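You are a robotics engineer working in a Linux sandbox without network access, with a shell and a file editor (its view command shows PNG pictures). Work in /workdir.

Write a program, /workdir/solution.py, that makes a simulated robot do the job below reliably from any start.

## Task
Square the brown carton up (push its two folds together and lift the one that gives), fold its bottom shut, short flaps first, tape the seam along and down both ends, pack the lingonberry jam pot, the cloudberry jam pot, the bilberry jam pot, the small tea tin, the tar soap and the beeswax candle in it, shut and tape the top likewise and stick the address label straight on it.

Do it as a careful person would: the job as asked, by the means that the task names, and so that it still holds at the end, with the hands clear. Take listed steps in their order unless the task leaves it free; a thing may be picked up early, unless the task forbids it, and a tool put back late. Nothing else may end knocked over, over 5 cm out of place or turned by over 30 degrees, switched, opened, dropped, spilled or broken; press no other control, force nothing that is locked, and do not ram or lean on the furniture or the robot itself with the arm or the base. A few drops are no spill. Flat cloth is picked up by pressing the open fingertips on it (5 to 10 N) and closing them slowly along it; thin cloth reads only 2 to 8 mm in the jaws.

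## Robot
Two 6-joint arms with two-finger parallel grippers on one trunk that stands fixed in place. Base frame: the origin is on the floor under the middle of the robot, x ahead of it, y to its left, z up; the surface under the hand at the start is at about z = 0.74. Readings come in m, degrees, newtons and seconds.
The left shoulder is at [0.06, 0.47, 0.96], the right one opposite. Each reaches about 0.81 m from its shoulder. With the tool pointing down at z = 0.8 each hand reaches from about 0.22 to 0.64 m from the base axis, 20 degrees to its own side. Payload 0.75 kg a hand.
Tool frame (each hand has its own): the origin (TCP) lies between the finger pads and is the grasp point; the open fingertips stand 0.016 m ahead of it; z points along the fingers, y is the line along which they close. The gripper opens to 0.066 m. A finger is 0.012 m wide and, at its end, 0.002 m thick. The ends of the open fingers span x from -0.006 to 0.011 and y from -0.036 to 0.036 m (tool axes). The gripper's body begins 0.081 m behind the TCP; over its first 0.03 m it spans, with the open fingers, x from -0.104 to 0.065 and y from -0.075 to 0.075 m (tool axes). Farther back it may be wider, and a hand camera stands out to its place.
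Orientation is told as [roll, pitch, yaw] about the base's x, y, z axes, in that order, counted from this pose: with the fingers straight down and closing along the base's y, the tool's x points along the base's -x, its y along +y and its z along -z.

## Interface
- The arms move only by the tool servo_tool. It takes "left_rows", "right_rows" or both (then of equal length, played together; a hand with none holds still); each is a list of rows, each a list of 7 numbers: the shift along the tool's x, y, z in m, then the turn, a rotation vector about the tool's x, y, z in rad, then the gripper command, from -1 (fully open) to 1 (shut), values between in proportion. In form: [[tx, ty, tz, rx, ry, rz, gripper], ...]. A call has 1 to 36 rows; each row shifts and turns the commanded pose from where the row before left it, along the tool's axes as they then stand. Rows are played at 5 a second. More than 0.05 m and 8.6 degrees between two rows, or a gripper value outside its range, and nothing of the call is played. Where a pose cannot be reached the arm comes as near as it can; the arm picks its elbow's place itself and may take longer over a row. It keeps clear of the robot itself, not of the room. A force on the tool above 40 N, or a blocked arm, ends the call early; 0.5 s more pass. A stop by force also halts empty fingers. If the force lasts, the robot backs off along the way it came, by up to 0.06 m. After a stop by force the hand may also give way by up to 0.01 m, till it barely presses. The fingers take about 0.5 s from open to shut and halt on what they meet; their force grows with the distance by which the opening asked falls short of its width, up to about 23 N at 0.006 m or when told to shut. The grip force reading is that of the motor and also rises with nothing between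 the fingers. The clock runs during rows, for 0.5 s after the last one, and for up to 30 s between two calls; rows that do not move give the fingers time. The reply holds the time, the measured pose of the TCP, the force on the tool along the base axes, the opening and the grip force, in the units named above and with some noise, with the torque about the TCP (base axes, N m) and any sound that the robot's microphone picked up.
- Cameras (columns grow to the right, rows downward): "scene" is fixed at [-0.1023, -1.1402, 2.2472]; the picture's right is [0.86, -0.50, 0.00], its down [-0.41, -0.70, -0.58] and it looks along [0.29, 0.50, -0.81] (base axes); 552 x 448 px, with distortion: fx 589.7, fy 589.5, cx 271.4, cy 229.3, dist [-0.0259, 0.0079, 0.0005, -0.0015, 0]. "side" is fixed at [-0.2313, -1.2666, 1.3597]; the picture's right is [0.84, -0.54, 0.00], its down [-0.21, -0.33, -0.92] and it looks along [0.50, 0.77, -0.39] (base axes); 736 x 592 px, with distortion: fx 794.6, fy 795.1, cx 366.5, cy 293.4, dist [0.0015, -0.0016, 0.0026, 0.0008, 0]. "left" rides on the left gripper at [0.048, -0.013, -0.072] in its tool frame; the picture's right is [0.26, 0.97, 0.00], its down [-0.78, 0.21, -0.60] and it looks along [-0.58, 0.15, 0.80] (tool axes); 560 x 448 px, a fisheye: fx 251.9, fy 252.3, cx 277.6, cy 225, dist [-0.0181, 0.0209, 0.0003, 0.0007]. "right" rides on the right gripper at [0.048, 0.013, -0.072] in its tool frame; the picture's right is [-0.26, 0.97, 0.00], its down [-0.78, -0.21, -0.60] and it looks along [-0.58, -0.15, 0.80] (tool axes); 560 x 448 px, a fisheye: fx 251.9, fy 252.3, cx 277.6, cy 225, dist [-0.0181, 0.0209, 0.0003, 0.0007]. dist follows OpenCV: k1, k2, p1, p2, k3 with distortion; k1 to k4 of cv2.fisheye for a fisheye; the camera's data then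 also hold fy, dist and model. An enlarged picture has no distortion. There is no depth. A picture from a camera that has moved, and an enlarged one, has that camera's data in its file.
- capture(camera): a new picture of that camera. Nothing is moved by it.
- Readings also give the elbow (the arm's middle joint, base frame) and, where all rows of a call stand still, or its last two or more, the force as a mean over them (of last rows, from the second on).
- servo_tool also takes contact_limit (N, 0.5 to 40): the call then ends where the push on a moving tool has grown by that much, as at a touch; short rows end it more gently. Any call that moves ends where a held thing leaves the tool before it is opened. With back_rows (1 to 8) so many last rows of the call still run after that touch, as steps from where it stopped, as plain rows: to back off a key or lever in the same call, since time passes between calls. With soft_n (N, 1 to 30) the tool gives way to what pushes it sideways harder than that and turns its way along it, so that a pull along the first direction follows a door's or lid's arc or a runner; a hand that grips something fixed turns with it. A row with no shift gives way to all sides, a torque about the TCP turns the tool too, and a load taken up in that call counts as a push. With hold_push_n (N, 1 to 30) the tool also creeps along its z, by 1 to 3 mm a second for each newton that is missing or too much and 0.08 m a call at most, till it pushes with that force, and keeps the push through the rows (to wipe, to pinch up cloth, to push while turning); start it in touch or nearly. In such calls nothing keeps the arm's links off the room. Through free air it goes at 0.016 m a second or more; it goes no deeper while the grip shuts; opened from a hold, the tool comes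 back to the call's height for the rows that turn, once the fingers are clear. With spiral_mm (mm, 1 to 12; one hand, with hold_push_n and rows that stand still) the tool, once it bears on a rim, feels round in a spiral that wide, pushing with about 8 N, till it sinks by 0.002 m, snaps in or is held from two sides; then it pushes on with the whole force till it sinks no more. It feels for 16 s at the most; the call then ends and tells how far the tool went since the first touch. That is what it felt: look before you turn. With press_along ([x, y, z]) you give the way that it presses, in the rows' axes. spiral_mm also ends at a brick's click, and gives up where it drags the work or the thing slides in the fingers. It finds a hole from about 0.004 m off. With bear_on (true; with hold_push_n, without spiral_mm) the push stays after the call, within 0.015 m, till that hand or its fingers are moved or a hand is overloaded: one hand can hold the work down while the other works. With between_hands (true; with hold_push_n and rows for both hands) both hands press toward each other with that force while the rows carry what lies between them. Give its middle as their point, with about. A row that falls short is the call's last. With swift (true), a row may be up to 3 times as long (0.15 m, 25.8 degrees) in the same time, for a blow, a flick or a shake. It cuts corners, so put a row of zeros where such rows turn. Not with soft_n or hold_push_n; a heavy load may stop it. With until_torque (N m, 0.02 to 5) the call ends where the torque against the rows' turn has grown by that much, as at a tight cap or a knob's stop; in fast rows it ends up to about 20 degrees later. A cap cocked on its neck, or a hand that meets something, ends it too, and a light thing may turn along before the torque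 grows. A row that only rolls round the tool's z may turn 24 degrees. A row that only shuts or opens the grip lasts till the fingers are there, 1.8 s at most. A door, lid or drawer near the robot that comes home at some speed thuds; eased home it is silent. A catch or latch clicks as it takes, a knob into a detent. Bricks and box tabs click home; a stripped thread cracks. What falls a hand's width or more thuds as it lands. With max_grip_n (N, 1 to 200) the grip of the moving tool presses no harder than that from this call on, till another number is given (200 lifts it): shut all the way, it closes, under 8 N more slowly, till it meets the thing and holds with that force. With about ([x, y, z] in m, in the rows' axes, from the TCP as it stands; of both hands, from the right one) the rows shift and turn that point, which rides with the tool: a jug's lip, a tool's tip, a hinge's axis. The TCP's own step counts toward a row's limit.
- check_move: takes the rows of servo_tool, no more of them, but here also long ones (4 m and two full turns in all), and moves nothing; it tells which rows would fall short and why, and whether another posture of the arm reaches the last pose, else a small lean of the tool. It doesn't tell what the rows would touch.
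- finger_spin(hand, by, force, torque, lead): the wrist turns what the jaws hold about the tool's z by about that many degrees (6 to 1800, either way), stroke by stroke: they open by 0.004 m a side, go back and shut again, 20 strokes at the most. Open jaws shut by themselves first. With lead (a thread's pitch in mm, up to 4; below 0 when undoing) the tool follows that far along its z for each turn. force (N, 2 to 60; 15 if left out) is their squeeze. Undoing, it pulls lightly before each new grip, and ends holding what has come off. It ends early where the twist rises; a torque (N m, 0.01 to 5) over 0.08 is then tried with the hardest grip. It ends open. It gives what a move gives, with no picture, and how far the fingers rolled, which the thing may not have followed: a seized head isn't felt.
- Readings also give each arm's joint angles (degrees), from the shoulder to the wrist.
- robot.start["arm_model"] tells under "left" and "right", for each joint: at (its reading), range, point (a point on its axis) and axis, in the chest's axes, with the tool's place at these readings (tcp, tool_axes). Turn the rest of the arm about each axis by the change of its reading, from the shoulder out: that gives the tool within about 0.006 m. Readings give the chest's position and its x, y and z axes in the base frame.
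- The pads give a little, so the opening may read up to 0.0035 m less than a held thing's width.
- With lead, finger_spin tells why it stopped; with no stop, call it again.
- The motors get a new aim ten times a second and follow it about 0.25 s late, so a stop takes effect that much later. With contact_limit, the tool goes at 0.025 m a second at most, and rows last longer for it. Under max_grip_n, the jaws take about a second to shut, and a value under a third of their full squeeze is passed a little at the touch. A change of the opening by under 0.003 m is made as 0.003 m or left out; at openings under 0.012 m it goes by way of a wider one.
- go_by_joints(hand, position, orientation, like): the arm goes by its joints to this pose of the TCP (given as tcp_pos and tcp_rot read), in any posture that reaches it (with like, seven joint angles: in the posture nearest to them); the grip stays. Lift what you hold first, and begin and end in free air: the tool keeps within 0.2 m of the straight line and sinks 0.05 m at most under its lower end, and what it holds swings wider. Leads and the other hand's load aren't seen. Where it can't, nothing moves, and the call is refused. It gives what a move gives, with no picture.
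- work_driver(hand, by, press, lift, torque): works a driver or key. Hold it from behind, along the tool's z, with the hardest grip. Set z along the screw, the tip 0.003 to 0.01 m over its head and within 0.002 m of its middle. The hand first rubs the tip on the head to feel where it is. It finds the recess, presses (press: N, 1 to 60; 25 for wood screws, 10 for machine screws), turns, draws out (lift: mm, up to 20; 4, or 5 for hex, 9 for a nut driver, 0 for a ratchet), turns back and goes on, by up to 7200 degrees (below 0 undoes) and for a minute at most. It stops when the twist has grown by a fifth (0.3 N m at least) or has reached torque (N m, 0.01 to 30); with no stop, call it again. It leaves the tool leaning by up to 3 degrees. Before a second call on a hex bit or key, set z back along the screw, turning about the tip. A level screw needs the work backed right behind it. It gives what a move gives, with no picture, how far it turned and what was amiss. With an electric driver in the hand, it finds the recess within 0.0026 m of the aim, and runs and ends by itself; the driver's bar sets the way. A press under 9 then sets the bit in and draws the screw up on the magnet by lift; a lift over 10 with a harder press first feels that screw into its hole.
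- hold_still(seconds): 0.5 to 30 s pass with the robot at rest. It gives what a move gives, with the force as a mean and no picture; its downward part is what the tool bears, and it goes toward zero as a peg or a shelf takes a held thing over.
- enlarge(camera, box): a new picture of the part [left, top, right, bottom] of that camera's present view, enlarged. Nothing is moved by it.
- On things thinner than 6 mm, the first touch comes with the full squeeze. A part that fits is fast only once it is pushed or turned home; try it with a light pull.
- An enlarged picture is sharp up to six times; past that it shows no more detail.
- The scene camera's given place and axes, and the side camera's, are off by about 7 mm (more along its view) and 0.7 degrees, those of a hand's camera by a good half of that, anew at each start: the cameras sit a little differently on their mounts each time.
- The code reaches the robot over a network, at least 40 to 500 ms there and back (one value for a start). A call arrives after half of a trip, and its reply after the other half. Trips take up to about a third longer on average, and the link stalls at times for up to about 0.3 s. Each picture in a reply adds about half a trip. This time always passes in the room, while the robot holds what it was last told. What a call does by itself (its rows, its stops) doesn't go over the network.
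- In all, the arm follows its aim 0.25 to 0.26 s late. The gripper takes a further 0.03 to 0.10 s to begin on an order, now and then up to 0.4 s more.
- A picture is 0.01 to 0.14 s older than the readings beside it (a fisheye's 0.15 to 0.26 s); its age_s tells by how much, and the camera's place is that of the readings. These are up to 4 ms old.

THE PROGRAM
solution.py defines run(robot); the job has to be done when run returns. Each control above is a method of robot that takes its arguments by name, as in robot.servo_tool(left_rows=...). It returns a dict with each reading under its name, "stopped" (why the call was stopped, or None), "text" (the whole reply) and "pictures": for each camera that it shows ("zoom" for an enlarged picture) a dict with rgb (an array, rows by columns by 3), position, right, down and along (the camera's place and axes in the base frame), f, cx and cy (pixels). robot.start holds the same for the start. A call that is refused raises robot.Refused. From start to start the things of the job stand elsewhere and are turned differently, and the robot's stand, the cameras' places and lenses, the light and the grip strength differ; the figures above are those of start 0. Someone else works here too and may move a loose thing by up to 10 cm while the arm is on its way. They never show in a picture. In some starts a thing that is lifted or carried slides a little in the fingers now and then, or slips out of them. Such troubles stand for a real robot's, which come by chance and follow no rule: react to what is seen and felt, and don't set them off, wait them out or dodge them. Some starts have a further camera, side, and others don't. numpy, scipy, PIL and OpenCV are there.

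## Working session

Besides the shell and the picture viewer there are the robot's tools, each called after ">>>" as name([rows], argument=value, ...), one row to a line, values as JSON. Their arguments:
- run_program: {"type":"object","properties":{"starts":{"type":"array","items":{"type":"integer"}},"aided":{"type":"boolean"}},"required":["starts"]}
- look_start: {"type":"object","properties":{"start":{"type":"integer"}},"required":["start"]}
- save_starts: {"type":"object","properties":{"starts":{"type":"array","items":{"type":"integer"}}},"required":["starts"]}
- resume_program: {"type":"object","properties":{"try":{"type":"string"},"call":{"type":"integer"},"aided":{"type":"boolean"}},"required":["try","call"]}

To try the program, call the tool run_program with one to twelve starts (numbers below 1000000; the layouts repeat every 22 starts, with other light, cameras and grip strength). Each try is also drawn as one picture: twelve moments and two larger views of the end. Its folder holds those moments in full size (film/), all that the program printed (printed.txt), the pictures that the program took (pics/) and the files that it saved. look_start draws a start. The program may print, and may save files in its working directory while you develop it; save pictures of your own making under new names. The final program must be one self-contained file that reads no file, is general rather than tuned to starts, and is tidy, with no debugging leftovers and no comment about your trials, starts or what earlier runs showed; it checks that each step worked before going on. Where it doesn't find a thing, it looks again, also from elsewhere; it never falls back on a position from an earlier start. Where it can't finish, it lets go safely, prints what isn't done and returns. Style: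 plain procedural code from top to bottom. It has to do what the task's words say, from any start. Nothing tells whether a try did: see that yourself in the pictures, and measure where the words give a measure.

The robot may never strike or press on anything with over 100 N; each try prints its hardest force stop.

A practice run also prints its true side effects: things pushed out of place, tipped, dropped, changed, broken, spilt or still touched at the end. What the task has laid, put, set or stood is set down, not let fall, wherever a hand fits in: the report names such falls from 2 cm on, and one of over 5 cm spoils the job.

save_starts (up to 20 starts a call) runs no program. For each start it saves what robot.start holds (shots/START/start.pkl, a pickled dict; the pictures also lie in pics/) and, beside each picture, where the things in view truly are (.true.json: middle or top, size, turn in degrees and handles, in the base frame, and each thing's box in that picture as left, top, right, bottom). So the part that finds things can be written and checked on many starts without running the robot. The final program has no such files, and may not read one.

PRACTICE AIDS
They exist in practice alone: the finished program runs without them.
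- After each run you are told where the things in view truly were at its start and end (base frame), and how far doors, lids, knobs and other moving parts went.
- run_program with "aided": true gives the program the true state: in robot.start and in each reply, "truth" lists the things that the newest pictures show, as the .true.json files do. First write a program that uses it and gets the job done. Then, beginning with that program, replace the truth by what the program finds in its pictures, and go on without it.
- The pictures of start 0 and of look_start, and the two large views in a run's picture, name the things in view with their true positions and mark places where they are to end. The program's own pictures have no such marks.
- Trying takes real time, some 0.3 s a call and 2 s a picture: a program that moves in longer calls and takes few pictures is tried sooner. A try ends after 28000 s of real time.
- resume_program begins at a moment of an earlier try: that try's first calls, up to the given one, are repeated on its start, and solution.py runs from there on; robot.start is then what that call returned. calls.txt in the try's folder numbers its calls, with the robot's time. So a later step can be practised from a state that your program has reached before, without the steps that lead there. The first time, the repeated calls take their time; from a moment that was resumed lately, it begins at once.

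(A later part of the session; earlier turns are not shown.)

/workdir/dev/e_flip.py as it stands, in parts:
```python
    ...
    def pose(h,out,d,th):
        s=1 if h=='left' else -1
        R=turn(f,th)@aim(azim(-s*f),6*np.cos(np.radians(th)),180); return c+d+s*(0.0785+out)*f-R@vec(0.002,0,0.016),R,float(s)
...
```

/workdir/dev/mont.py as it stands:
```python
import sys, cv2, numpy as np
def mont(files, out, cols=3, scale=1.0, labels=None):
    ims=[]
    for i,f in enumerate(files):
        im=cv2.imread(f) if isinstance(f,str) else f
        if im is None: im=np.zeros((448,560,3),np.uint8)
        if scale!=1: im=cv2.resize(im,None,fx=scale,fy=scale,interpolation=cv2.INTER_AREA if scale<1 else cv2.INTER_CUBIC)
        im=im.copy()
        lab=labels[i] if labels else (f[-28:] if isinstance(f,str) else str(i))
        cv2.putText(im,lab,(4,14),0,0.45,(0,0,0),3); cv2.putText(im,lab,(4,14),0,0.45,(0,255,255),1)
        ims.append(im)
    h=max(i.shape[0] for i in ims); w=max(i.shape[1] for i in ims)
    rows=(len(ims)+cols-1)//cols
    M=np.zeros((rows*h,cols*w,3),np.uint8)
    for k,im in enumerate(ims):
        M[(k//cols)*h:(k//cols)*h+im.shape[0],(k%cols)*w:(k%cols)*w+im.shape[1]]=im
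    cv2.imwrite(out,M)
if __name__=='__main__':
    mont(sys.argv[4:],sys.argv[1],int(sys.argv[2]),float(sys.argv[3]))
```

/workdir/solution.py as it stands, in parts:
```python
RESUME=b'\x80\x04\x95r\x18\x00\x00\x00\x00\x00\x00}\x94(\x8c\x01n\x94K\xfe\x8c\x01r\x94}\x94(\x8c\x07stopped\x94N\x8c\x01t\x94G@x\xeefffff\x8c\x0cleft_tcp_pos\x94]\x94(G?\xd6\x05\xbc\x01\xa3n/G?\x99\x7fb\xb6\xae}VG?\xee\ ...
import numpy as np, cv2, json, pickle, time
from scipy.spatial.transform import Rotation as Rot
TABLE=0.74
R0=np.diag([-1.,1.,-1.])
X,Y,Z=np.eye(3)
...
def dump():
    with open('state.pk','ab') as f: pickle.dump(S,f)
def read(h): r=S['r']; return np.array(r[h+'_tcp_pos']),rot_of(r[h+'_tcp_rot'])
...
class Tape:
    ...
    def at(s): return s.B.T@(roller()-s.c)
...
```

```bash
cd /workdir; mkdir -p src
cat > src/a_motion.py <<'E'
"""Squares up a flat carton, seals its bottom, packs it, seals its top and labels it."""
import cv2
import numpy as np
from scipy.spatial.transform import Rotation

X, Y, Z = np.eye(3)
HANDS = ('left', 'right')
OPEN, SHUT = -1.0, 1.0
TABLE = 0.74
STRAIGHT_DOWN = np.diag([-1.0, 1.0, -1.0])
SHOULDER = {'left': np.array([0.06, 0.47, 0.96]), 'right': np.array([0.06, -0.47, 0.96])}
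UPPER_ARM, FOREARM, WRIST_TO_TCP = 0.3058, 0.3, 0.1997
JOINT_LOW = np.array([-175, -100, -5, -172, -100, -172])
JOINT_HIGH = np.array([175, 68, 160, 172, 122, 172])
JOINT_SIGN = {'left': np.array([-1, 1, 1, -1, 1, -1]), 'right': np.ones(6)}

S = {}  # the robot, its newest readings, what the hands were told and where things were seen


class GiveUp(Exception):
    """A step could not be done."""


# ---------------------------------------------------------------- geometry

def vec(*values):
    return np.array(values, float)


def unit(v):
    return v / np.linalg.norm(v)


def heading(az):
    return vec(np.cos(np.radians(az)), np.sin(np.radians(az)), 0)


def azimuth(v):
    return float(np.degrees(np.arctan2(v[1], v[0])))


def wrap(angle, period=360):
    return (angle + period / 2) % period - period / 2


def spin(rotvec):
    return cv2.Rodrigues(np.asarray(rotvec, float))[0]


def rotvec_of(R):
    return Rotation.from_matrix(R).as_rotvec()


def turn(axis, degrees):
    return spin(unit(axis) * np.radians(degrees))


def pointing(az, pitch=90, roll=0):
    """Tool axes for fingers that point to az, pitch below level. Roll 0 has the hand's camera below them."""
    return turn(Z, az) @ turn(Y, pitch - 90) @ STRAIGHT_DOWN @ turn(Z, -roll)


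def grip_for(gap):
    return float(np.clip(1 - gap / 0.033, OPEN, SHUT))


def between(a, b, steps):
    """The poses from a (left out) to b."""
    rv = rotvec_of(a[1].T @ b[1])
    return [(a[0] + (b[0] - a[0]) * k / steps, a[1] @ spin(rv * k / steps)) for k in range(1, steps + 1)]


def steps_for(a, b, length, degrees):
    angle = np.degrees(np.linalg.norm(rotvec_of(a[1].T @ b[1])))
    return max(1, int(np.ceil(max(np.linalg.norm(b[0] - a[0]) / length, angle / degrees) - 1e-6)))


# ---------------------------------------------------------------- the arms

def postures(hand, p, R):
    """The wrist's distance from the shoulder and the two sets of joint angles that reach a pose."""
    w = p - WRIST_TO_TCP * R[:, 2] - SHOULDER[hand]
    reach = np.linalg.norm(w)
    m = np.clip(reach, 0.05, UPPER_ARM + FOREARM - 1e-4)
    rise = np.arctan2(w[2], np.hypot(w[0], w[1]))
    lift = np.degrees(rise + np.arccos((UPPER_ARM ** 2 + m * m - FOREARM ** 2) / (2 * UPPER_ARM * m)))
    slope = np.degrees(np.arccos((FOREARM ** 2 + m * m - UPPER_ARM ** 2) / (2 * FOREARM * m)) - rise)
    M = (turn(Z, azimuth(w)) @ turn(Y, slope)).T @ R
    bend = np.degrees(np.arccos(np.clip(M[0, 2], -1, 1)))
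    twist = np.degrees(np.arctan2(M[1, 2], -M[2, 2]))
    N = (turn(X, twist) @ turn(Y, bend)).T @ M
    roll = np.degrees(np.arctan2(N[2, 1], N[1, 1]))
    arm = [azimuth(w), 78.8 - lift, slope + 11.2 + lift]
    return reach, [vec(*arm, twist, bend, roll), vec(*arm, wrap(twist + 180), -bend, wrap(roll + 180))]


def ease(reach, q):
    """How far a posture is from the joints' ends, full stretch and a straight wrist, in about degrees."""
    return min((0.6 - reach) * 500, np.min(q - JOINT_LOW), np.min(JOINT_HIGH - q), abs(q[4]) - 6)


def ease_along(hand, q, ways):
    """The least ease on the path through ways, for an arm that starts in posture q."""
    least = 90.0
    for a, b in zip([ways[0]] + list(ways), ways):
        for p, R in between(a, b, steps_for(a, b, 0.04, 10)):
            reach, options = postures(hand, p, R)
            q = min((q + wrap(o - q) for o in options), key=lambda o: np.abs(o - q).sum())
            least = min(least, ease(reach, q))
    return least


def best_posture(hand, ways):
    """The ease of a path and the posture to begin it in."""
    now = joints(hand)
    rated = [(ease_along(hand, q, ways), q) for q in postures(hand, *ways[0][:2])[1]]
    return max(rated, key=lambda r: min(r[0], 12) - 0.01 * np.abs(r[1] - now).max())


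def call(name, **args):
    reply = getattr(S['robot'], name)(**args)
    if 'left_tcp_pos' in reply:
        S['now'] = reply
    S['heard'] += ' '.join(line for line in reply['text'].split('\n') if line.startswith('heard'))
    return reply


def joints(hand):
    return np.delete(np.array(S['now'][hand + '_joint angles'], float), 2) * JOINT_SIGN[hand]


def tool(hand):
    """The pose that the tool is read at."""
    R = Rotation.from_euler('xyz', S['now'][hand + '_tcp_rot'], degrees=True).as_matrix()
    return np.array(S['now'][hand + '_tcp_pos'], float), R @ STRAIGHT_DOWN


def gap(hand):
    return S['now'][hand + '_finger_gap']


def reset_aim(hand, p, R):
    S['aim'][hand] = S['told'][hand] = (p, R)
    S['bias'][hand] = np.zeros(6)


def move(left=None, right=None, speed=0.15, rate=38, rest=1, **options):
    """Lead the hands through lists of (position, axes[, grip]). Tells whether they were not stopped."""
    ways = {h: w for h, w in zip(HANDS, (left, right)) if w}
    rows = {h: [] for h in ways}
    for i in range(max(map(len, ways.values()))):
        goals = {}
        for h, w in ways.items():
            p, R, *grip = w[min(i, len(w) - 1)]
            S['aim'][h] = (p, R)
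            S['grip'][h] = grip[0] if grip else S['grip'][h]
            goals[h] = (p + S['bias'][h][:3], spin(S['bias'][h][3:]) @ R)
        steps = max(steps_for(S['told'][h], goals[h], speed / 5, rate / 5) for h in ways)
        for h in ways:
            for p, R in between(S['told'][h], goals[h], steps):
                p0, R0 = S['told'][h]
                rows[h].append([*map(float, R0.T @ (p - p0)), *map(float, rotvec_of(R0.T @ R)), S['grip'][h]])
                S['told'][h] = (p, R)
    for h in ways:
        rows[h] += [[0.0] * 6 + [S['grip'][h]]] * rest
    for i in range(0, max(map(len, rows.values())), 36):
        reply = call('servo_tool', **{h + '_rows': r[i:i + 36] for h, r in rows.items()}, **options)
        if reply['stopped'] or 'out of reach' in reply['text']:
            for h in ways:
                reset_aim(h, *tool(h))
            return False
    return True


def go(hand, *ways, **options):
    return move(**{hand: list(ways)}, **options)


def shift(hand, *offsets, **options):
    """Move the aim by offsets, each counted from where it is now."""
    p, R = S['aim'][hand]
    return go(hand, *[(p + d, R) for d in offsets], **options)


def set_grip(hand, grip, rest=4):
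    return go(hand, (*S['aim'][hand], grip), rest=rest)


def trim(hand, free=None, gain=0.85):
    """The joints are soft: from now on, ask for as much more as the tool fell short, except along free."""
    (p, R), (q, Q) = S['aim'][hand], tool(hand)
    short = p - q
    if free is not None:
        short -= free * (short @ free)
    S['bias'][hand] = S['bias'][hand] + gain * np.r_[short, rotvec_of(R @ Q.T)]


def travel(hand, *ways):
    """Go through free air to the first of ways, in the posture that suits all of them."""
    q = best_posture(hand, ways)[1]
    p, R = ways[0][:2]
    if len(ways[0]) > 2 and ways[0][2] != S['grip'][hand]:
        set_grip(hand, ways[0][2], rest=0)
    rpy = Rotation.from_matrix(R @ STRAIGHT_DOWN).as_euler('xyz', degrees=True)
    try:
        call('go_by_joints', hand=hand, position=p.tolist(), orientation=rpy.tolist(),
             like=np.insert(q * JOINT_SIGN[hand], 2, 0).tolist())
    except S['robot'].Refused:
        raise GiveUp(f'the {hand} arm finds no way')
    reset_aim(hand, p, R)


def begin(robot):
    S.update(robot=robot, now=robot.start, heard='', aim={}, told={}, bias={}, grip={h: OPEN for h in HANDS})
    for hand in HANDS:
        reset_aim(hand, *tool(hand))
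E
cat > dev/aid.py <<'E'

# ================= development wrapper (not part of the final program)
import pickle, json, time, sys, traceback
DEV = {'n': 0, 'T': {}}
def log(*a):
    with open('log.txt', 'a') as f: print(*a, file=f)
_call = call
def call(name, **args):
    DEV['n'] += 1
    try: r = _call(name, **args)
    except Exception as e:
        log(f"[{DEV['n']}] {name} REFUSED", e); raise
    if r.get('truth'):
        DEV['last'] = {t['name'].replace('brown carton ', ''): t for t in r['truth']}; DEV['T'].update(DEV['last'])
    for c, p in r.get('pictures', {}).items():
        f = f"p{DEV['n']:03d}_{DEV.get('stage')}_{args.get('camera')}"
        cv2.imwrite(f + '.png', p['rgb'][..., ::-1])
        d = {k: (v.tolist() if hasattr(v, 'tolist') else v) for k, v in p.items() if k != 'rgb'}
        d['truth'] = r.get('truth'); d['now'] = {k: np.asarray(v).tolist() for k, v in S['now'].items() if k.startswith(HANDS)}
        json.dump(d, open(f + '.json', 'w'))
    extra = [l[:150] for l in r['text'].split('\n') if not l.startswith(('t:', 'left_', 'right_', 'chest', 'left joints allow', 'right joints allow', 'stops so far'))]
    if extra and name not in ('capture', 'enlarge'): log(f"[{DEV['n']}] !!", extra)
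    return r
def show(h, tag=''):
    r = S['now']; p, R = tool(h); a = S['aim'][h]
    log(f"[{DEV['n']}] t{r['t']:.0f} {tag} {h[0]} p", p.round(3), 'e', ((p - a[0]) * 1000).round().astype(int), np.degrees(rotvec_of(R @ a[1].T)).round().astype(int), 'b', (S['bias'][h][:3] * 1000).round().astype(int),
        'F', np.round(r[h + '_force']).astype(int), 'gap %.0f' % (gap(h) * 1000), 'j', joints(h).round().astype(int))
def where():
    return '/'.join(f'{f.name}:{f.lineno}' for f in traceback.extract_stack()[:-2] if f.name not in ('go', 'shift', 'set_grip', '<lambda>'))[-34:].split('/')[-1]
_move, _travel = move, travel
def move(left=None, right=None, **k):
    for h, w in zip(HANDS, (left, right)):
        if w:
            e = ease_along(h, joints(h), [S['aim'][h]] + list(w))
            if e < 0: log('   LOW EASE %.0f' % e, h, where())
    ok = _move(left, right, **k)
    for h, w in zip(HANDS, (left, right)):
        if w: show(h, where())
    return ok
def travel(h, *ways):
    e = best_posture(h, ways)[0]
    if e < 0: log('   LOW EASE (travel) %.0f' % e, h, where())
    _travel(h, *ways); show(h, 'T ' + where())
def snap(P, size=0.4, cams=('side',)):
    for c in cams:
        if c not in DEV['cams']: c = 'scene'
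        p = DEV['cams'][c]; d = np.asarray(P) - p['position']; z = d @ p['along']
        u = p['cx'] + p['f'] * (d @ p['right']) / z; v = p['cy'] + p['f'] * (d @ p['down']) / z; k = p['f'] * size / z / 2
        W, H = (736, 592) if c == 'side' else (552, 448)
        u, v = np.clip(u, 20, W - 20), np.clip(v, 20, H - 20)
        call('enlarge', camera=c, box=[int(max(0, u - k * 1.2)), int(max(0, v - k)), int(min(W, u + k * 1.2)), int(min(H, v + k))])
    T = DEV.get('last', {}); b = T.get('brown carton', {})
    log('  @%d' % DEV['n'], ' '.join(''.join(w[0] for w in k.split()[:2]).replace('bw', 'K').replace('lw', 'L').replace('rw', 'R') + '=%.0f' % t['now'] for k, t in sorted(T.items()) if 'now' in t), b.get('centre'), b.get('yaw'), b.get('tilt'))
def run(robot):
    begin(robot)
    if RESUME:
        s, d = pickle.loads(RESUME); S.update(s); DEV.update(d)
    else:
        DEV['cams'] = {k: {a: b for a, b in v.items() if a != 'rgb'} for k, v in robot.start['pictures'].items()}
        DEV['T'] = {t['name'].replace('brown carton ', ''): t for t in robot.start.get('truth') or []}
    for name in STAGES:
        DEV['stage'] = name.split('(')[0]; log('==== ', name, DEV['n'], 't%.0f' % S['now']['t'], time.strftime('%H:%M:%S'))
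        try: eval(name if '(' in name else name + '()')
        except GiveUp as e:
            log('GAVE UP', e); print('GAVE UP', name, e); break
        except Exception:
            log(traceback.format_exc()); print(traceback.format_exc()[-600:]); break
        s = {k: v for k, v in S.items() if k != 'robot'}; s['now'] = {k: v for k, v in s['now'].items() if k != 'pictures'}
        pickle.dump((s, DEV), open(f"state_{DEV['n']}.pk", 'wb'))
    log('==== end', DEV['n'], 't%.0f' % S['now']['t'], time.strftime('%H:%M:%S'))
E
cat > dev/mk.py <<'E'
# mk.py 'stage;stage' [run call] : builds solution.py = src/*.py + dev/aid.py + dev/x.py ; mk.py final : src only
import sys,glob
src='\n\n'.join(open(f).read() for f in sorted(glob.glob('/workdir/src/*.py')))
if sys.argv[1]!='final':
    res=None
    if len(sys.argv)>2:
        f,=glob.glob(f'/workdir/runs/{sys.argv[2]}*/state_{sys.argv[3]}.pk'); res=open(f,'rb').read(); print(f)
    src+=open('/workdir/dev/aid.py').read()+'\n'+open('/workdir/dev/x.py').read()+f"\nSTAGES={sys.argv[1].split(';')!r}\nRESUME={res!r}\n"
open('/workdir/solution.py','w').write(src)
E
cat > dev/x.py <<'E'
def survey0():
    for h,ys in (('left',(0.28,0.07)),('right',(-0.2,-0.45,-0.72))):
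        for y in ys:
            travel(h,(vec(0.38,y,1.05),pointing(0,78))); shift(h,0*Z,rest=1); call('capture',camera=h)
    for h,s in (('left',1),('right',-1)):
        R=pointing(-s*90-12,50); travel(h,(vec(0.38,-0.17,0.86)-0.28*R[:,2],R))
    for h in HANDS: call('capture',camera=h)
    call('capture',camera='scene')
E
python3 dev/mk.py survey0; python3 -c "
exec(open('solution.py').read())
print(postures('right',vec(0.4032,-0.4109,1.0127),pointing(0)), postures('left',vec(0.2865, -0.0206, 0.9631),pointing(0)))"
```

```text
(np.float64(0.43009860497332464), [array([  9.77066644,  -1.35937326, 100.74058897,   0.        ,
        80.61878428,   9.77066644]), array([   9.77066644,   -1.35937326,  100.74058897, -180.        ,
        -80.61878428, -170.22933356])]) (np.float64(0.5771641447629955), [array([-65.21819438,  40.71578624,  46.57564725,   0.        ,
        92.70856651, -65.21819438]), array([ -65.21819438,   40.71578624,   46.57564725, -180.        ,
        -92.70856651,  114.78180562])])
```

>>> run_program(starts=[0,2,5,7,12,13], aided=true)

```text
start 0: the program ran to its end; ended at 24 s after 20 calls; force stops 0; side effects: none; picture: runs/070_start0/film.png
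truly, at the start (base frame, m): lingonberry jam pot middle [0.489, -0.037, 0.771], turned 61.0 degrees; brown carton inside top [0.466, -0.408, 0.818], turned -84.0 degrees; cloudberry jam pot middle [0.441, 0.077, 0.771], turned 95.0 degrees; bilberry jam pot middle [0.554, -0.177, 0.771], turned 4.0 degrees; small tea tin middle [0.429, -0.203, 0.774], turned 118.0 degrees; tar soap middle [0.326, 0.108, 0.753], turned 143.0 degrees; beeswax candle middle [0.387, -0.046, 0.769], turned 60.0 degrees; address label middle [0.599, -0.046, 0.815], turned -94.0 degrees; brown carton left bottom flap middle [0.423, -0.383, 0.748], turned to 0.0 degrees (shut 90.0, open 0.0); brown carton front bottom flap middle [0.422, -0.413, 0.742], turned to 0.0 degrees (shut 90.0, open 0.0); brown carton left wall middle [0.505, -0.374, 0.748], turned to 2.0 degrees (shut 90.0, open 0.0); brown carton back bottom flap middle [0.437, -0.562, 0.751], turned to 0.0 degrees (shut 90.0, open 0.0); brown carton back wall middle [0.523, -0.553, 0.751], turned to 178.0 degrees (shut 90.0, open 0.0); brown carton left top flap middle [0.587, -0.366, 0.748], turned to 0.0 degrees (shut 90.0, open 0.0); brown carton right bottom flap middle [0.444, -0.592, 0.744], turned to -0.0 degrees (shut 90.0, open 0.0); brown carton front top flap middle [0.594, -0.396, 0.742], turned to 0.0 degrees (shut 90.0, open 0.0)
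truly, at the end (base frame, m): brown carton middle [0.508, -0.404, 0.742], turned -84.0 degrees; lingonberry jam pot middle [0.489, -0.037, 0.771], turned 61.0 degrees; brown carton inside top [0.466, -0.408, 0.818], turned -84.0 degrees; cloudberry jam pot middle [0.441, 0.077, 0.771], turned 95.0 degrees; bilberry jam pot middle [0.554, -0.177, 0.771], turned 4.0 degrees; small tea tin middle [0.429, -0.203, 0.774], turned 118.0 degrees; tar soap middle [0.326, 0.108, 0.753], turned 143.0 degrees; beeswax candle middle [0.387, -0.046, 0.769], turned 60.0 degrees; address label middle [0.599, -0.046, 0.815], turned -94.0 degrees; brown carton left bottom flap middle [0.423, -0.383, 0.748], turned to 0.0 degrees (shut 90.0, open 0.0); brown carton front bottom flap middle [0.422, -0.413, 0.742], turned to 0.0 degrees (shut 90.0, open 0.0); brown carton left wall middle [0.505, -0.374, 0.748], turned to 2.0 degrees (shut 90.0, open 0.0); label feeder middle [0.625, -0.048, 0.777], turned -94.0 degrees; brown carton back bottom flap middle [0.437, -0.562, 0.751], turned to 0.0 degrees (shut 90.0, open 0.0); brown carton left top flap middle [0.587, -0.366, 0.748], turned to 0.0 degrees (shut 90.0, open 0.0); brown carton front top flap middle [0.594, -0.396, 0.742], turned to 0.0 degrees (shut 90.0, open 0.0)
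truly, parts that move: brown carton left bottom flap turns from 90 (shut) to 0 (open) degrees: 0 at the start, 0 to 0 on the way, 0 at the end; brown carton front bottom flap turns from 90 (shut) to 0 (open) degrees: 0 at the start, 0 to 0 on the way, 0 at the end; brown carton left wall turns from 90 (shut) to 0 (open) degrees: 2 at the start, 2 to 2 on the way, 2 at the end; brown carton back bottom flap turns from 90 (shut) to 0 (open) degrees: 0 at the start, 0 to 0 on the way, 0 at the end; brown carton back wall turns from 90 (shut) to 0 (open) degrees: 178 at the start, 178 to 178 on the way, 178 at the end; brown carton left top flap turns from 90 (shut) to 0 (open) degrees: 0 at the start, 0 to 0 on the way, 0 at the end; brown carton right bottom flap turns from 90 (shut) to 0 (open) degrees: -0 at the start, -0 to -0 on the way, -0 at the end; brown carton front top flap turns from 90 (shut) to 0 (open) degrees: 0 at the start, 0 to 0 on the way, 0 at the end

start 2: the program ran to its end; ended at 25 s after 20 calls; force stops 0; side effects: none; picture: runs/070_start2/film.png
truly, at the start (base frame, m): brown carton middle [0.341, -0.328, 0.742], turned -5.0 degrees; lingonberry jam pot middle [0.535, -0.13, 0.771], turned -99.0 degrees; brown carton inside top [0.337, -0.37, 0.818], turned -5.0 degrees; cloudberry jam pot middle [0.344, -0.113, 0.771], turned -146.0 degrees; bilberry jam pot middle [0.382, -0.026, 0.771], turned -110.0 degrees; small tea tin middle [0.3, 0.042, 0.774], turned 50.0 degrees; tar soap middle [0.398, 0.157, 0.753], turned 53.0 degrees; beeswax candle middle [0.415, 0.076, 0.769], turned -7.0 degrees; address label middle [0.51, -0.022, 0.815], turned -89.0 degrees; label feeder middle [0.536, -0.021, 0.777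], turned -89.0 degrees; brown carton back bottom flap middle [0.483, -0.426, 0.751], turned to 0.0 degrees (shut 90.0, open 0.0); brown carton front bottom flap middle [0.334, -0.414, 0.742], turned to 0.0 degrees (shut 90.0, open 0.0); brown carton left bottom flap middle [0.304, -0.408, 0.748], turned to 0.0 degrees (shut 90.0, open 0.0); brown carton right bottom flap middle [0.513, -0.425, 0.744], turned to -0.0 degrees (shut 90.0, open 0.0); red tape gun middle [0.414, -0.603, 0.769], turned 14.0 degrees; brown carton back wall middle [0.49, -0.34, 0.751], turned to 178.0 degrees (shut 90.0, open 0.0)
truly, at the end (base frame, m): brown carton middle [0.341, -0.328, 0.742], turned -5.0 degrees; lingonberry jam pot middle [0.535, -0.13, 0.771], turned -99.0 degrees; brown carton inside top [0.337, -0.37, 0.818], turned -5.0 degrees; cloudberry jam pot middle [0.344, -0.113, 0.771], turned -146.0 degrees; bilberry jam pot middle [0.382, -0.026, 0.771], turned -110.0 degrees; small tea tin middle [0.3, 0.042, 0.774], turned 50.0 degrees; tar soap middle [0.398, 0.157, 0.753], turned 53.0 degrees; beeswax candle middle [0.415, 0.076, 0.769], turned -7.0 degrees; address label middle [0.51, -0.022, 0.815], turned -89.0 degrees; label feeder middle [0.536, -0.021, 0.777], turned -89.0 degrees; brown carton left wall middle [0.311, -0.325, 0.748], turned to 2.0 degrees (shut 90.0, open 0.0); brown carton left bottom flap middle [0.304, -0.408, 0.748], turned to 0.0 degrees (shut 90.0, open 0.0); brown carton front bottom flap middle [0.334, -0.414, 0.742], turned to 0.0 degrees (shut 90.0, open 0.0); brown carton left top flap middle [0.317, -0.243, 0.748], turned to 0.0 degrees (shut 90.0, open 0.0); brown carton front top flap middle [0.348, -0.242, 0.742], turned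 to 0.0 degrees (shut 90.0, open 0.0); brown carton back wall middle [0.49, -0.34, 0.751], turned to 178.0 degrees (shut 90.0, open 0.0)
truly, parts that move: brown carton back bottom flap turns from 90 (shut) to 0 (open) degrees: 0 at the start, 0 to 0 on the way, 0 at the end; brown carton front bottom flap turns from 90 (shut) to 0 (open) degrees: 0 at the start, 0 to 0 on the way, 0 at the end; brown carton left bottom flap turns from 90 (shut) to 0 (open) degrees: 0 at the start, 0 to 0 on the way, 0 at the end; brown carton right bottom flap turns from 90 (shut) to 0 (open) degrees: -0 at the start, -0 to -0 on the way, -0 at the end; brown carton back wall turns from 90 (shut) to 0 (open) degrees: 178 at the start, 178 to 178 on the way, 178 at the end; brown carton left wall turns from 90 (shut) to 0 (open) degrees: 2 at the start, 2 to 2 on the way, 2 at the end; brown carton left top flap turns from 90 (shut) to 0 (open) degrees: 0 at the start, 0 to 0 on the way, 0 at the end; brown carton front top flap turns from 90 (shut) to 0 (open) degrees: 0 at the start, 0 to 0 on the way, 0 at the end

start 5: the program ran to its end; ended at 27 s after 20 calls; force stops 0; side effects: none; picture: runs/070_start5/film.png
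truly, at the start (base frame, m): brown carton middle [0.456, -0.353, 0.742], turned -82.0 degrees; lingonberry jam pot middle [0.462, -0.162, 0.771], turned -124.0 degrees; brown carton inside top [0.414, -0.359, 0.818], turned -82.0 degrees; cloudberry jam pot middle [0.561, -0.165, 0.771], turned -90.0 degrees; bilberry jam pot middle [0.244, -0.092, 0.771], turned -14.0 degrees; small tea tin middle [0.365, -0.082, 0.774], turned -54.0 degrees; tar soap middle [0.44, -0.055, 0.753], turned 93.0 degrees; beeswax candle middle [0.272, -0.015, 0.769], turned -156.0 degrees; address label middle [0.544, -0.024, 0.815], turned -70.0 degrees; brown carton left bottom flap middle [0.37, -0.334, 0.748], turned to 0.0 degrees (shut 90.0, open 0.0); brown carton front bottom flap middle [0.37, -0.365, 0.742], turned to 0.0 degrees (shut 90.0, open 0.0); brown carton left wall middle [0.452, -0.323, 0.748], turned to 2.0 degrees (shut 90.0, open 0.0); brown carton back bottom flap middle [0.39, -0.513, 0.751], turned to 0.0 degrees (shut 90.0, open 0.0); brown carton back wall middle [0.475, -0.502, 0.751], turned to 178.0 degrees (shut 90.0, open 0.0); brown carton right bottom flap middle [0.398, -0.542, 0.744], turned to -0.0 degrees (shut 90.0, open 0.0); brown carton right wall middle [0.479, -0.532, 0.744], turned to 2.0 degrees (shut 90.0, open 0.0)
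truly, at the end (base frame, m): brown carton middle [0.456, -0.353, 0.742], turned -82.0 degrees; lingonberry jam pot middle [0.462, -0.162, 0.771], turned -124.0 degrees; brown carton inside top [0.414, -0.359, 0.818], turned -82.0 degrees; cloudberry jam pot middle [0.561, -0.165, 0.771], turned -90.0 degrees; bilberry jam pot middle [0.244, -0.092, 0.771], turned -14.0 degrees; small tea tin middle [0.365, -0.082, 0.774], turned -54.0 degrees; tar soap middle [0.44, -0.055, 0.753], turned 93.0 degrees; beeswax candle middle [0.272, -0.015, 0.769], turned -156.0 degrees; address label middle [0.544, -0.024, 0.815], turned -70.0 degrees; label feeder middle [0.568, -0.015, 0.777], turned -70.0 degrees; brown carton left bottom flap middle [0.37, -0.334, 0.748], turned to 0.0 degrees (shut 90.0, open 0.0); brown carton front bottom flap middle [0.37, -0.365, 0.742], turned to 0.0 degrees (shut 90.0, open 0.0); brown carton left wall middle [0.452, -0.323, 0.748], turned to 2.0 degrees (shut 90.0, open 0.0); brown carton back bottom flap middle [0.39, -0.513, 0.751], turned to 0.0 degrees (shut 90.0, open 0.0); brown carton left top flap middle [0.533, -0.312, 0.748], turned to 0.0 degrees (shut 90.0, open 0.0); brown carton back wall middle [0.475, -0.502, 0.751], turned to 178.0 degrees (shut 90.0, open 0.0)
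truly, parts that move: brown carton left bottom flap turns from 90 (shut) to 0 (open) degrees: 0 at the start, 0 to 0 on the way, 0 at the end; brown carton front bottom flap turns from 90 (shut) to 0 (open) degrees: 0 at the start, 0 to 0 on the way, 0 at the end; brown carton left wall turns from 90 (shut) to 0 (open) degrees: 2 at the start, 2 to 2 on the way, 2 at the end; brown carton back bottom flap turns from 90 (shut) to 0 (open) degrees: 0 at the start, 0 to 0 on the way, 0 at the end; brown carton back wall turns from 90 (shut) to 0 (open) degrees: 178 at the start, 178 to 178 on the way, 178 at the end; brown carton right bottom flap turns from 90 (shut) to 0 (open) degrees: -0 at the start, -0 to -0 on the way, -0 at the end; brown carton right wall turns from 90 (shut) to 0 (open) degrees: 2 at the start, 2 to 2 on the way, 2 at the end; brown carton left top flap turns from 90 (shut) to 0 (open) degrees: 0 at the start, 0 to 0 on the way, 0 at the end

start 7: the program ran to its end; ended at 21 s after 20 calls; force stops 0; side effects: none; picture: runs/070_start7/film.png
truly, at the start (base frame, m): brown carton middle [0.394, -0.416, 0.742], turned -92.0 degrees; lingonberry jam pot middle [0.465, -0.197, 0.771], turned 5.0 degrees; brown carton inside top [0.352, -0.414, 0.818], turned -92.0 degrees; cloudberry jam pot middle [0.6, -0.278, 0.771], turned -68.0 degrees; bilberry jam pot middle [0.453, 0.088, 0.771], turned -16.0 degrees; small tea tin middle [0.267, -0.016, 0.774], turned 75.0 degrees; tar soap middle [0.348, -0.15, 0.753], turned 77.0 degrees; beeswax candle middle [0.365, -0.012, 0.769], turned -91.0 degrees; address label middle [0.582, -0.068, 0.815], turned -108.0 degrees; brown carton left wall middle [0.396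, -0.385, 0.748], turned to 2.0 degrees (shut 90.0, open 0.0); brown carton left bottom flap middle [0.313, -0.382, 0.748], turned to 0.0 degrees (shut 90.0, open 0.0); label feeder middle [0.607, -0.076, 0.777], turned -108.0 degrees; brown carton front bottom flap middle [0.308, -0.412, 0.742], turned to 0.0 degrees (shut 90.0, open 0.0); brown carton left top flap middle [0.478, -0.389, 0.748], turned to 0.0 degrees (shut 90.0, open 0.0); brown carton front top flap middle [0.481, -0.419, 0.742], turned to 0.0 degrees (shut 90.0, open 0.0); brown carton back wall middle [0.388, -0.565, 0.751], turned to 178.0 degrees (shut 90.0, open 0.0)
truly, at the end (base frame, m): brown carton middle [0.394, -0.416, 0.742], turned -92.0 degrees; lingonberry jam pot middle [0.465, -0.197, 0.771], turned 5.0 degrees; brown carton inside top [0.352, -0.414, 0.818], turned -92.0 degrees; cloudberry jam pot middle [0.6, -0.278, 0.771], turned -68.0 degrees; bilberry jam pot middle [0.453, 0.088, 0.771], turned -16.0 degrees; small tea tin middle [0.267, -0.016, 0.774], turned 75.0 degrees; tar soap middle [0.348, -0.15, 0.753], turned 77.0 degrees; beeswax candle middle [0.365, -0.012, 0.769], turned -91.0 degrees; address label middle [0.582, -0.068, 0.815], turned -108.0 degrees; brown carton left bottom flap middle [0.313, -0.382, 0.748], turned to 0.0 degrees (shut 90.0, open 0.0); brown carton left wall middle [0.396, -0.385, 0.748], turned to 2.0 degrees (shut 90.0, open 0.0); brown carton front bottom flap middle [0.308, -0.412, 0.742], turned to 0.0 degrees (shut 90.0, open 0.0); brown carton left top flap middle [0.478, -0.389, 0.748], turned to 0.0 degrees (shut 90.0, open 0.0); label feeder middle [0.607, -0.076, 0.777], turned -108.0 degrees; brown carton front top flap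 middle [0.481, -0.419, 0.742], turned to 0.0 degrees (shut 90.0, open 0.0); brown carton back bottom flap middle [0.302, -0.562, 0.751], turned to 0.0 degrees (shut 90.0, open 0.0)
truly, parts that move: brown carton left wall turns from 90 (shut) to 0 (open) degrees: 2 at the start, 2 to 2 on the way, 2 at the end; brown carton left bottom flap turns from 90 (shut) to 0 (open) degrees: 0 at the start, 0 to 0 on the way, 0 at the end; brown carton front bottom flap turns from 90 (shut) to 0 (open) degrees: 0 at the start, 0 to 0 on the way, 0 at the end; brown carton left top flap turns from 90 (shut) to 0 (open) degrees: 0 at the start, 0 to 0 on the way, 0 at the end; brown carton front top flap turns from 90 (shut) to 0 (open) degrees: 0 at the start, 0 to 0 on the way, 0 at the end; brown carton back wall turns from 90 (shut) to 0 (open) degrees: 178 at the start, 178 to 178 on the way, 178 at the end; brown carton back bottom flap turns from 90 (shut) to 0 (open) degrees: 0 at the start, 0 to 0 on the way, 0 at the end; brown carton right bottom flap turns from 90 (shut) to 0 (open) degrees: -0 at the start, -0 to -0 on the way, -0 at the end

start 12: the program ran to its end; ended at 23 s after 20 calls; force stops 0; side effects: none; picture: runs/070_start12/film.png
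truly, at the start (base frame, m): lingonberry jam pot middle [0.539, 0.046, 0.771], turned 123.0 degrees; brown carton inside top [0.456, -0.126, 0.818], turned -109.0 degrees; cloudberry jam pot middle [0.525, 0.288, 0.771], turned 69.0 degrees; bilberry jam pot middle [0.454, 0.052, 0.771], turned -130.0 degrees; small tea tin middle [0.648, 0.26, 0.774], turned -132.0 degrees; tar soap middle [0.534, 0.144, 0.753], turned 32.0 degrees; beeswax candle middle [0.381, 0.239, 0.769], turned 56.0 degrees; address label middle [0.655, 0.13, 0.815], turned -90.0 degrees; brown carton back bottom flap middle [0.365, -0.253, 0.751], turned to 0.0 degrees (shut 90.0, open 0.0); brown carton front bottom flap middle [0.415, -0.112, 0.742], turned to 0.0 degrees (shut 90.0, open 0.0); brown carton left bottom flap middle [0.428, -0.085, 0.748], turned to 0.0 degrees (shut 90.0, open 0.0); brown carton right bottom flap middle [0.359, -0.283, 0.744], turned to -0.0 degrees (shut 90.0, open 0.0); brown carton back wall middle [0.447, -0.282, 0.751], turned to 178.0 degrees (shut 90.0, open 0.0); brown carton left wall middle [0.506, -0.112, 0.748], turned to 2.0 degrees (shut 90.0, open 0.0); brown carton right wall middle [0.437, -0.31, 0.744], turned to 2.0 degrees (shut 90.0, open 0.0); brown carton back top flap middle [0.529, -0.31, 0.751], turned to 0.0 degrees (shut 90.0, open 0.0)
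truly, at the end (base frame, m): brown carton middle [0.496, -0.14, 0.742], turned -109.0 degrees; lingonberry jam pot middle [0.539, 0.046, 0.771], turned 123.0 degrees; brown carton inside top [0.456, -0.126, 0.818], turned -109.0 degrees; cloudberry jam pot middle [0.525, 0.288, 0.771], turned 69.0 degrees; bilberry jam pot middle [0.454, 0.052, 0.771], turned -130.0 degrees; small tea tin middle [0.648, 0.26, 0.774], turned -132.0 degrees; tar soap middle [0.534, 0.144, 0.753], turned 32.0 degrees; beeswax candle middle [0.381, 0.239, 0.769], turned 56.0 degrees; address label middle [0.655, 0.13, 0.815], turned -90.0 degrees; brown carton left bottom flap middle [0.428, -0.085, 0.748], turned to 0.0 degrees (shut 90.0, open 0.0); brown carton front bottom flap middle [0.415, -0.112, 0.742], turned to 0.0 degrees (shut 90.0, open 0.0); brown carton right bottom flap middle [0.359, -0.283, 0.744], turned to -0.0 degrees (shut 90.0, open 0.0); brown carton left wall middle [0.506, -0.112, 0.748], turned to 2.0 degrees (shut 90.0, open 0.0); brown carton back bottom flap middle [0.365, -0.253, 0.751], turned to 0.0 degrees (shut 90.0, open 0.0); brown carton right wall middle [0.437, -0.31, 0.744], turned to 2.0 degrees (shut 90.0, open 0.0); brown carton back wall middle [0.447, -0.282, 0.751], turned to 178.0 degrees (shut 90.0, open 0.0)
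truly, parts that move: brown carton back bottom flap turns from 90 (shut) to 0 (open) degrees: 0 at the start, 0 to 0 on the way, 0 at the end; brown carton front bottom flap turns from 90 (shut) to 0 (open) degrees: 0 at the start, 0 to 0 on the way, 0 at the end; brown carton left bottom flap turns from 90 (shut) to 0 (open) degrees: 0 at the start, 0 to 0 on the way, 0 at the end; brown carton right bottom flap turns from 90 (shut) to 0 (open) degrees: -0 at the start, -0 to -0 on the way, -0 at the end; brown carton back wall turns from 90 (shut) to 0 (open) degrees: 178 at the start, 178 to 178 on the way, 178 at the end; brown carton left wall turns from 90 (shut) to 0 (open) degrees: 2 at the start, 2 to 2 on the way, 2 at the end; brown carton right wall turns from 90 (shut) to 0 (open) degrees: 2 at the start, 2 to 2 on the way, 2 at the end; brown carton back top flap turns from 90 (shut) to 0 (open) degrees: 0 at the start, 0 to 0 on the way, 0 at the end

start 13: the program ran to its end; ended at 25 s after 20 calls; force stops 0; side effects: none; picture: runs/070_start13/film.png
truly, at the start (base frame, m): brown carton middle [0.45, -0.375, 0.742], turned -90.0 degrees; lingonberry jam pot middle [0.498, -0.055, 0.771], turned 158.0 degrees; brown carton inside top [0.408, -0.375, 0.818], turned -90.0 degrees; cloudberry jam pot middle [0.388, 0.056, 0.771], turned -103.0 degrees; bilberry jam pot middle [0.495, 0.042, 0.771], turned -72.0 degrees; small tea tin middle [0.546, -0.231, 0.774], turned -142.0 degrees; tar soap middle [0.39, -0.226, 0.753], turned 114.0 degrees; beeswax candle middle [0.315, 0.055, 0.769], turned 166.0 degrees; address label middle [0.605, -0.12, 0.815], turned -90.0 degrees; brown carton left bottom flap middle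 [0.368, -0.345, 0.748], turned to 0.0 degrees (shut 90.0, open 0.0); brown carton front bottom flap middle [0.364, -0.375, 0.742], turned to 0.0 degrees (shut 90.0, open 0.0); brown carton left wall middle [0.45, -0.345, 0.748], turned to 2.0 degrees (shut 90.0, open 0.0); brown carton back bottom flap middle [0.364, -0.525, 0.751], turned to 0.0 degrees (shut 90.0, open 0.0); brown carton back wall middle [0.45, -0.525, 0.751], turned to 178.0 degrees (shut 90.0, open 0.0); brown carton left top flap middle [0.532, -0.345, 0.748], turned to 0.0 degrees (shut 90.0, open 0.0); brown carton right bottom flap middle [0.368, -0.555, 0.744], turned to -0.0 degrees (shut 90.0, open 0.0)
truly, at the end (base frame, m): brown carton middle [0.45, -0.375, 0.742], turned -90.0 degrees; lingonberry jam pot middle [0.498, -0.055, 0.771], turned 158.0 degrees; brown carton inside top [0.408, -0.375, 0.818], turned -90.0 degrees; cloudberry jam pot middle [0.388, 0.056, 0.771], turned -103.0 degrees; bilberry jam pot middle [0.495, 0.042, 0.771], turned -72.0 degrees; small tea tin middle [0.546, -0.231, 0.774], turned -142.0 degrees; tar soap middle [0.39, -0.226, 0.753], turned 114.0 degrees; beeswax candle middle [0.315, 0.055, 0.769], turned 166.0 degrees; address label middle [0.605, -0.12, 0.815], turned -90.0 degrees; brown carton left bottom flap middle [0.368, -0.345, 0.748], turned to 0.0 degrees (shut 90.0, open 0.0); brown carton front bottom flap middle [0.364, -0.375, 0.742], turned to 0.0 degrees (shut 90.0, open 0.0); brown carton left wall middle [0.45, -0.345, 0.748], turned to 2.0 degrees (shut 90.0, open 0.0); brown carton back bottom flap middle [0.364, -0.525, 0.751], turned to 0.0 degrees (shut 90.0, open 0.0); brown carton left top flap middle [0.532, -0.345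, 0.748], turned to 0.0 degrees (shut 90.0, open 0.0); brown carton back wall middle [0.45, -0.525, 0.751], turned to 178.0 degrees (shut 90.0, open 0.0); brown carton front top flap middle [0.536, -0.375, 0.742], turned to 0.0 degrees (shut 90.0, open 0.0)
truly, parts that move: brown carton left bottom flap turns from 90 (shut) to 0 (open) degrees: 0 at the start, 0 to 0 on the way, 0 at the end; brown carton front bottom flap turns from 90 (shut) to 0 (open) degrees: 0 at the start, 0 to 0 on the way, 0 at the end; brown carton left wall turns from 90 (shut) to 0 (open) degrees: 2 at the start, 2 to 2 on the way, 2 at the end; brown carton back bottom flap turns from 90 (shut) to 0 (open) degrees: 0 at the start, 0 to 0 on the way, 0 at the end; brown carton back wall turns from 90 (shut) to 0 (open) degrees: 178 at the start, 178 to 178 on the way, 178 at the end; brown carton left top flap turns from 90 (shut) to 0 (open) degrees: 0 at the start, 0 to 0 on the way, 0 at the end; brown carton right bottom flap turns from 90 (shut) to 0 (open) degrees: -0 at the start, -0 to -0 on the way, -0 at the end; brown carton front top flap turns from 90 (shut) to 0 (open) degrees: 0 at the start, 0 to 0 on the way, 0 at the end
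```

```bash
cd /workdir; grep ==== runs/070*/log.txt; cat runs/070_start0/log.txt | cut -c1-170; python3 dev/mont.py v/a.png 4 0.85 runs/070_start0/p0*.png runs/070_start7/p0*.png
```

```text
runs/070_start0/log.txt:====  survey0 0 t0 19:47:52
runs/070_start0/log.txt:==== end 20 t22 19:48:14
runs/070_start12/log.txt:====  survey0 0 t0 19:48:11
runs/070_start12/log.txt:==== end 20 t22 19:48:32
runs/070_start13/log.txt:====  survey0 0 t0 19:47:52
runs/070_start13/log.txt:==== end 20 t23 19:48:13
runs/070_start2/log.txt:====  survey0 0 t0 19:48:12
runs/070_start2/log.txt:==== end 20 t23 19:48:34
runs/070_start5/log.txt:====  survey0 0 t0 19:47:51
runs/070_start5/log.txt:==== end 20 t25 19:48:14
runs/070_start7/log.txt:====  survey0 0 t0 19:47:51
runs/070_start7/log.txt:==== end 20 t20 19:48:11
====  survey0 0 t0 19:47:52
[1] t2 T survey0:291 l p [0.381 0.278 1.042] e [ 1 -2 -8] [1 1 0] b [0 0 0] F [ 8 -6  3] gap 66 j [-34  -3  97   7  77 -35]
[2] t3 survey0:291 l p [0.38  0.278 1.042] e [ 1 -2 -8] [1 1 0] b [0 0 0] F [ 9 -6  3] gap 66 j [-34  -3  98   7  77 -35]
[4] t6 T survey0:291 l p [0.378 0.071 1.041] e [-2  1 -9] [1 1 0] b [0 0 0] F [-9 13 -6] gap 66 j [-55  28  54  10  92 -54]
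[5] t7 survey0:291 l p [0.378 0.07  1.042] e [-2  0 -8] [1 1 0] b [0 0 0] F [-8 12 -6] gap 66 j [-55  28  54  10  92 -54]
[7] t9 T survey0:291 r p [ 0.377 -0.202  1.043] e [-3 -2 -7] [-1  1  0] b [0 0 0] F [-5 -7 -3] gap 66 j [44  6 87 -8 80 45]
[8] t10 survey0:291 r p [ 0.378 -0.202  1.043] e [-2 -2 -7] [-1  1  0] b [0 0 0] F [-4 -4 -2] gap 66 j [44  6 87 -8 80 45]
[10] t13 T survey0:291 r p [ 0.38  -0.449  1.044] e [ 1  1 -6] [0 2 0] b [0 0 0] F [8 2 3] gap 66 j [  4 -14 109  -1  75   4]
[11] t14 survey0:291 r p [ 0.38  -0.45   1.044] e [ 0  1 -6] [0 2 0] b [0 0 0] F [7 1 2] gap 66 j [  4 -14 109  -1  75   4]
[13] t16 T survey0:291 r p [ 0.378 -0.718  1.043] e [-2  2 -7] [0 1 0] b [0 0 0] F [-5  6 -4] gap 66 j [-42   3  90   8  79 -43]
[14] t18 survey0:291 r p [ 0.378 -0.718  1.044] e [-2  1 -6] [0 1 0] b [0 0 0] F [-6  6 -4] gap 66 j [-42   3  90   8  79 -43]
[16] t20 T survey0:293 l p [0.417 0.007 1.064] e [  0   1 -10] [1 1 0] b [0 0 0] F [-4  5 -2] gap 66 j [-41  34  47 -34  80  61]
[17] t22 T survey0:293 r p [ 0.344 -0.348  1.069] e [ 1 -1 -6] [0 1 0] b [0 0 0] F [7 0 2] gap 66 j [  0 -18 116  40  78 -85]
==== end 20 t22 19:48:14
```

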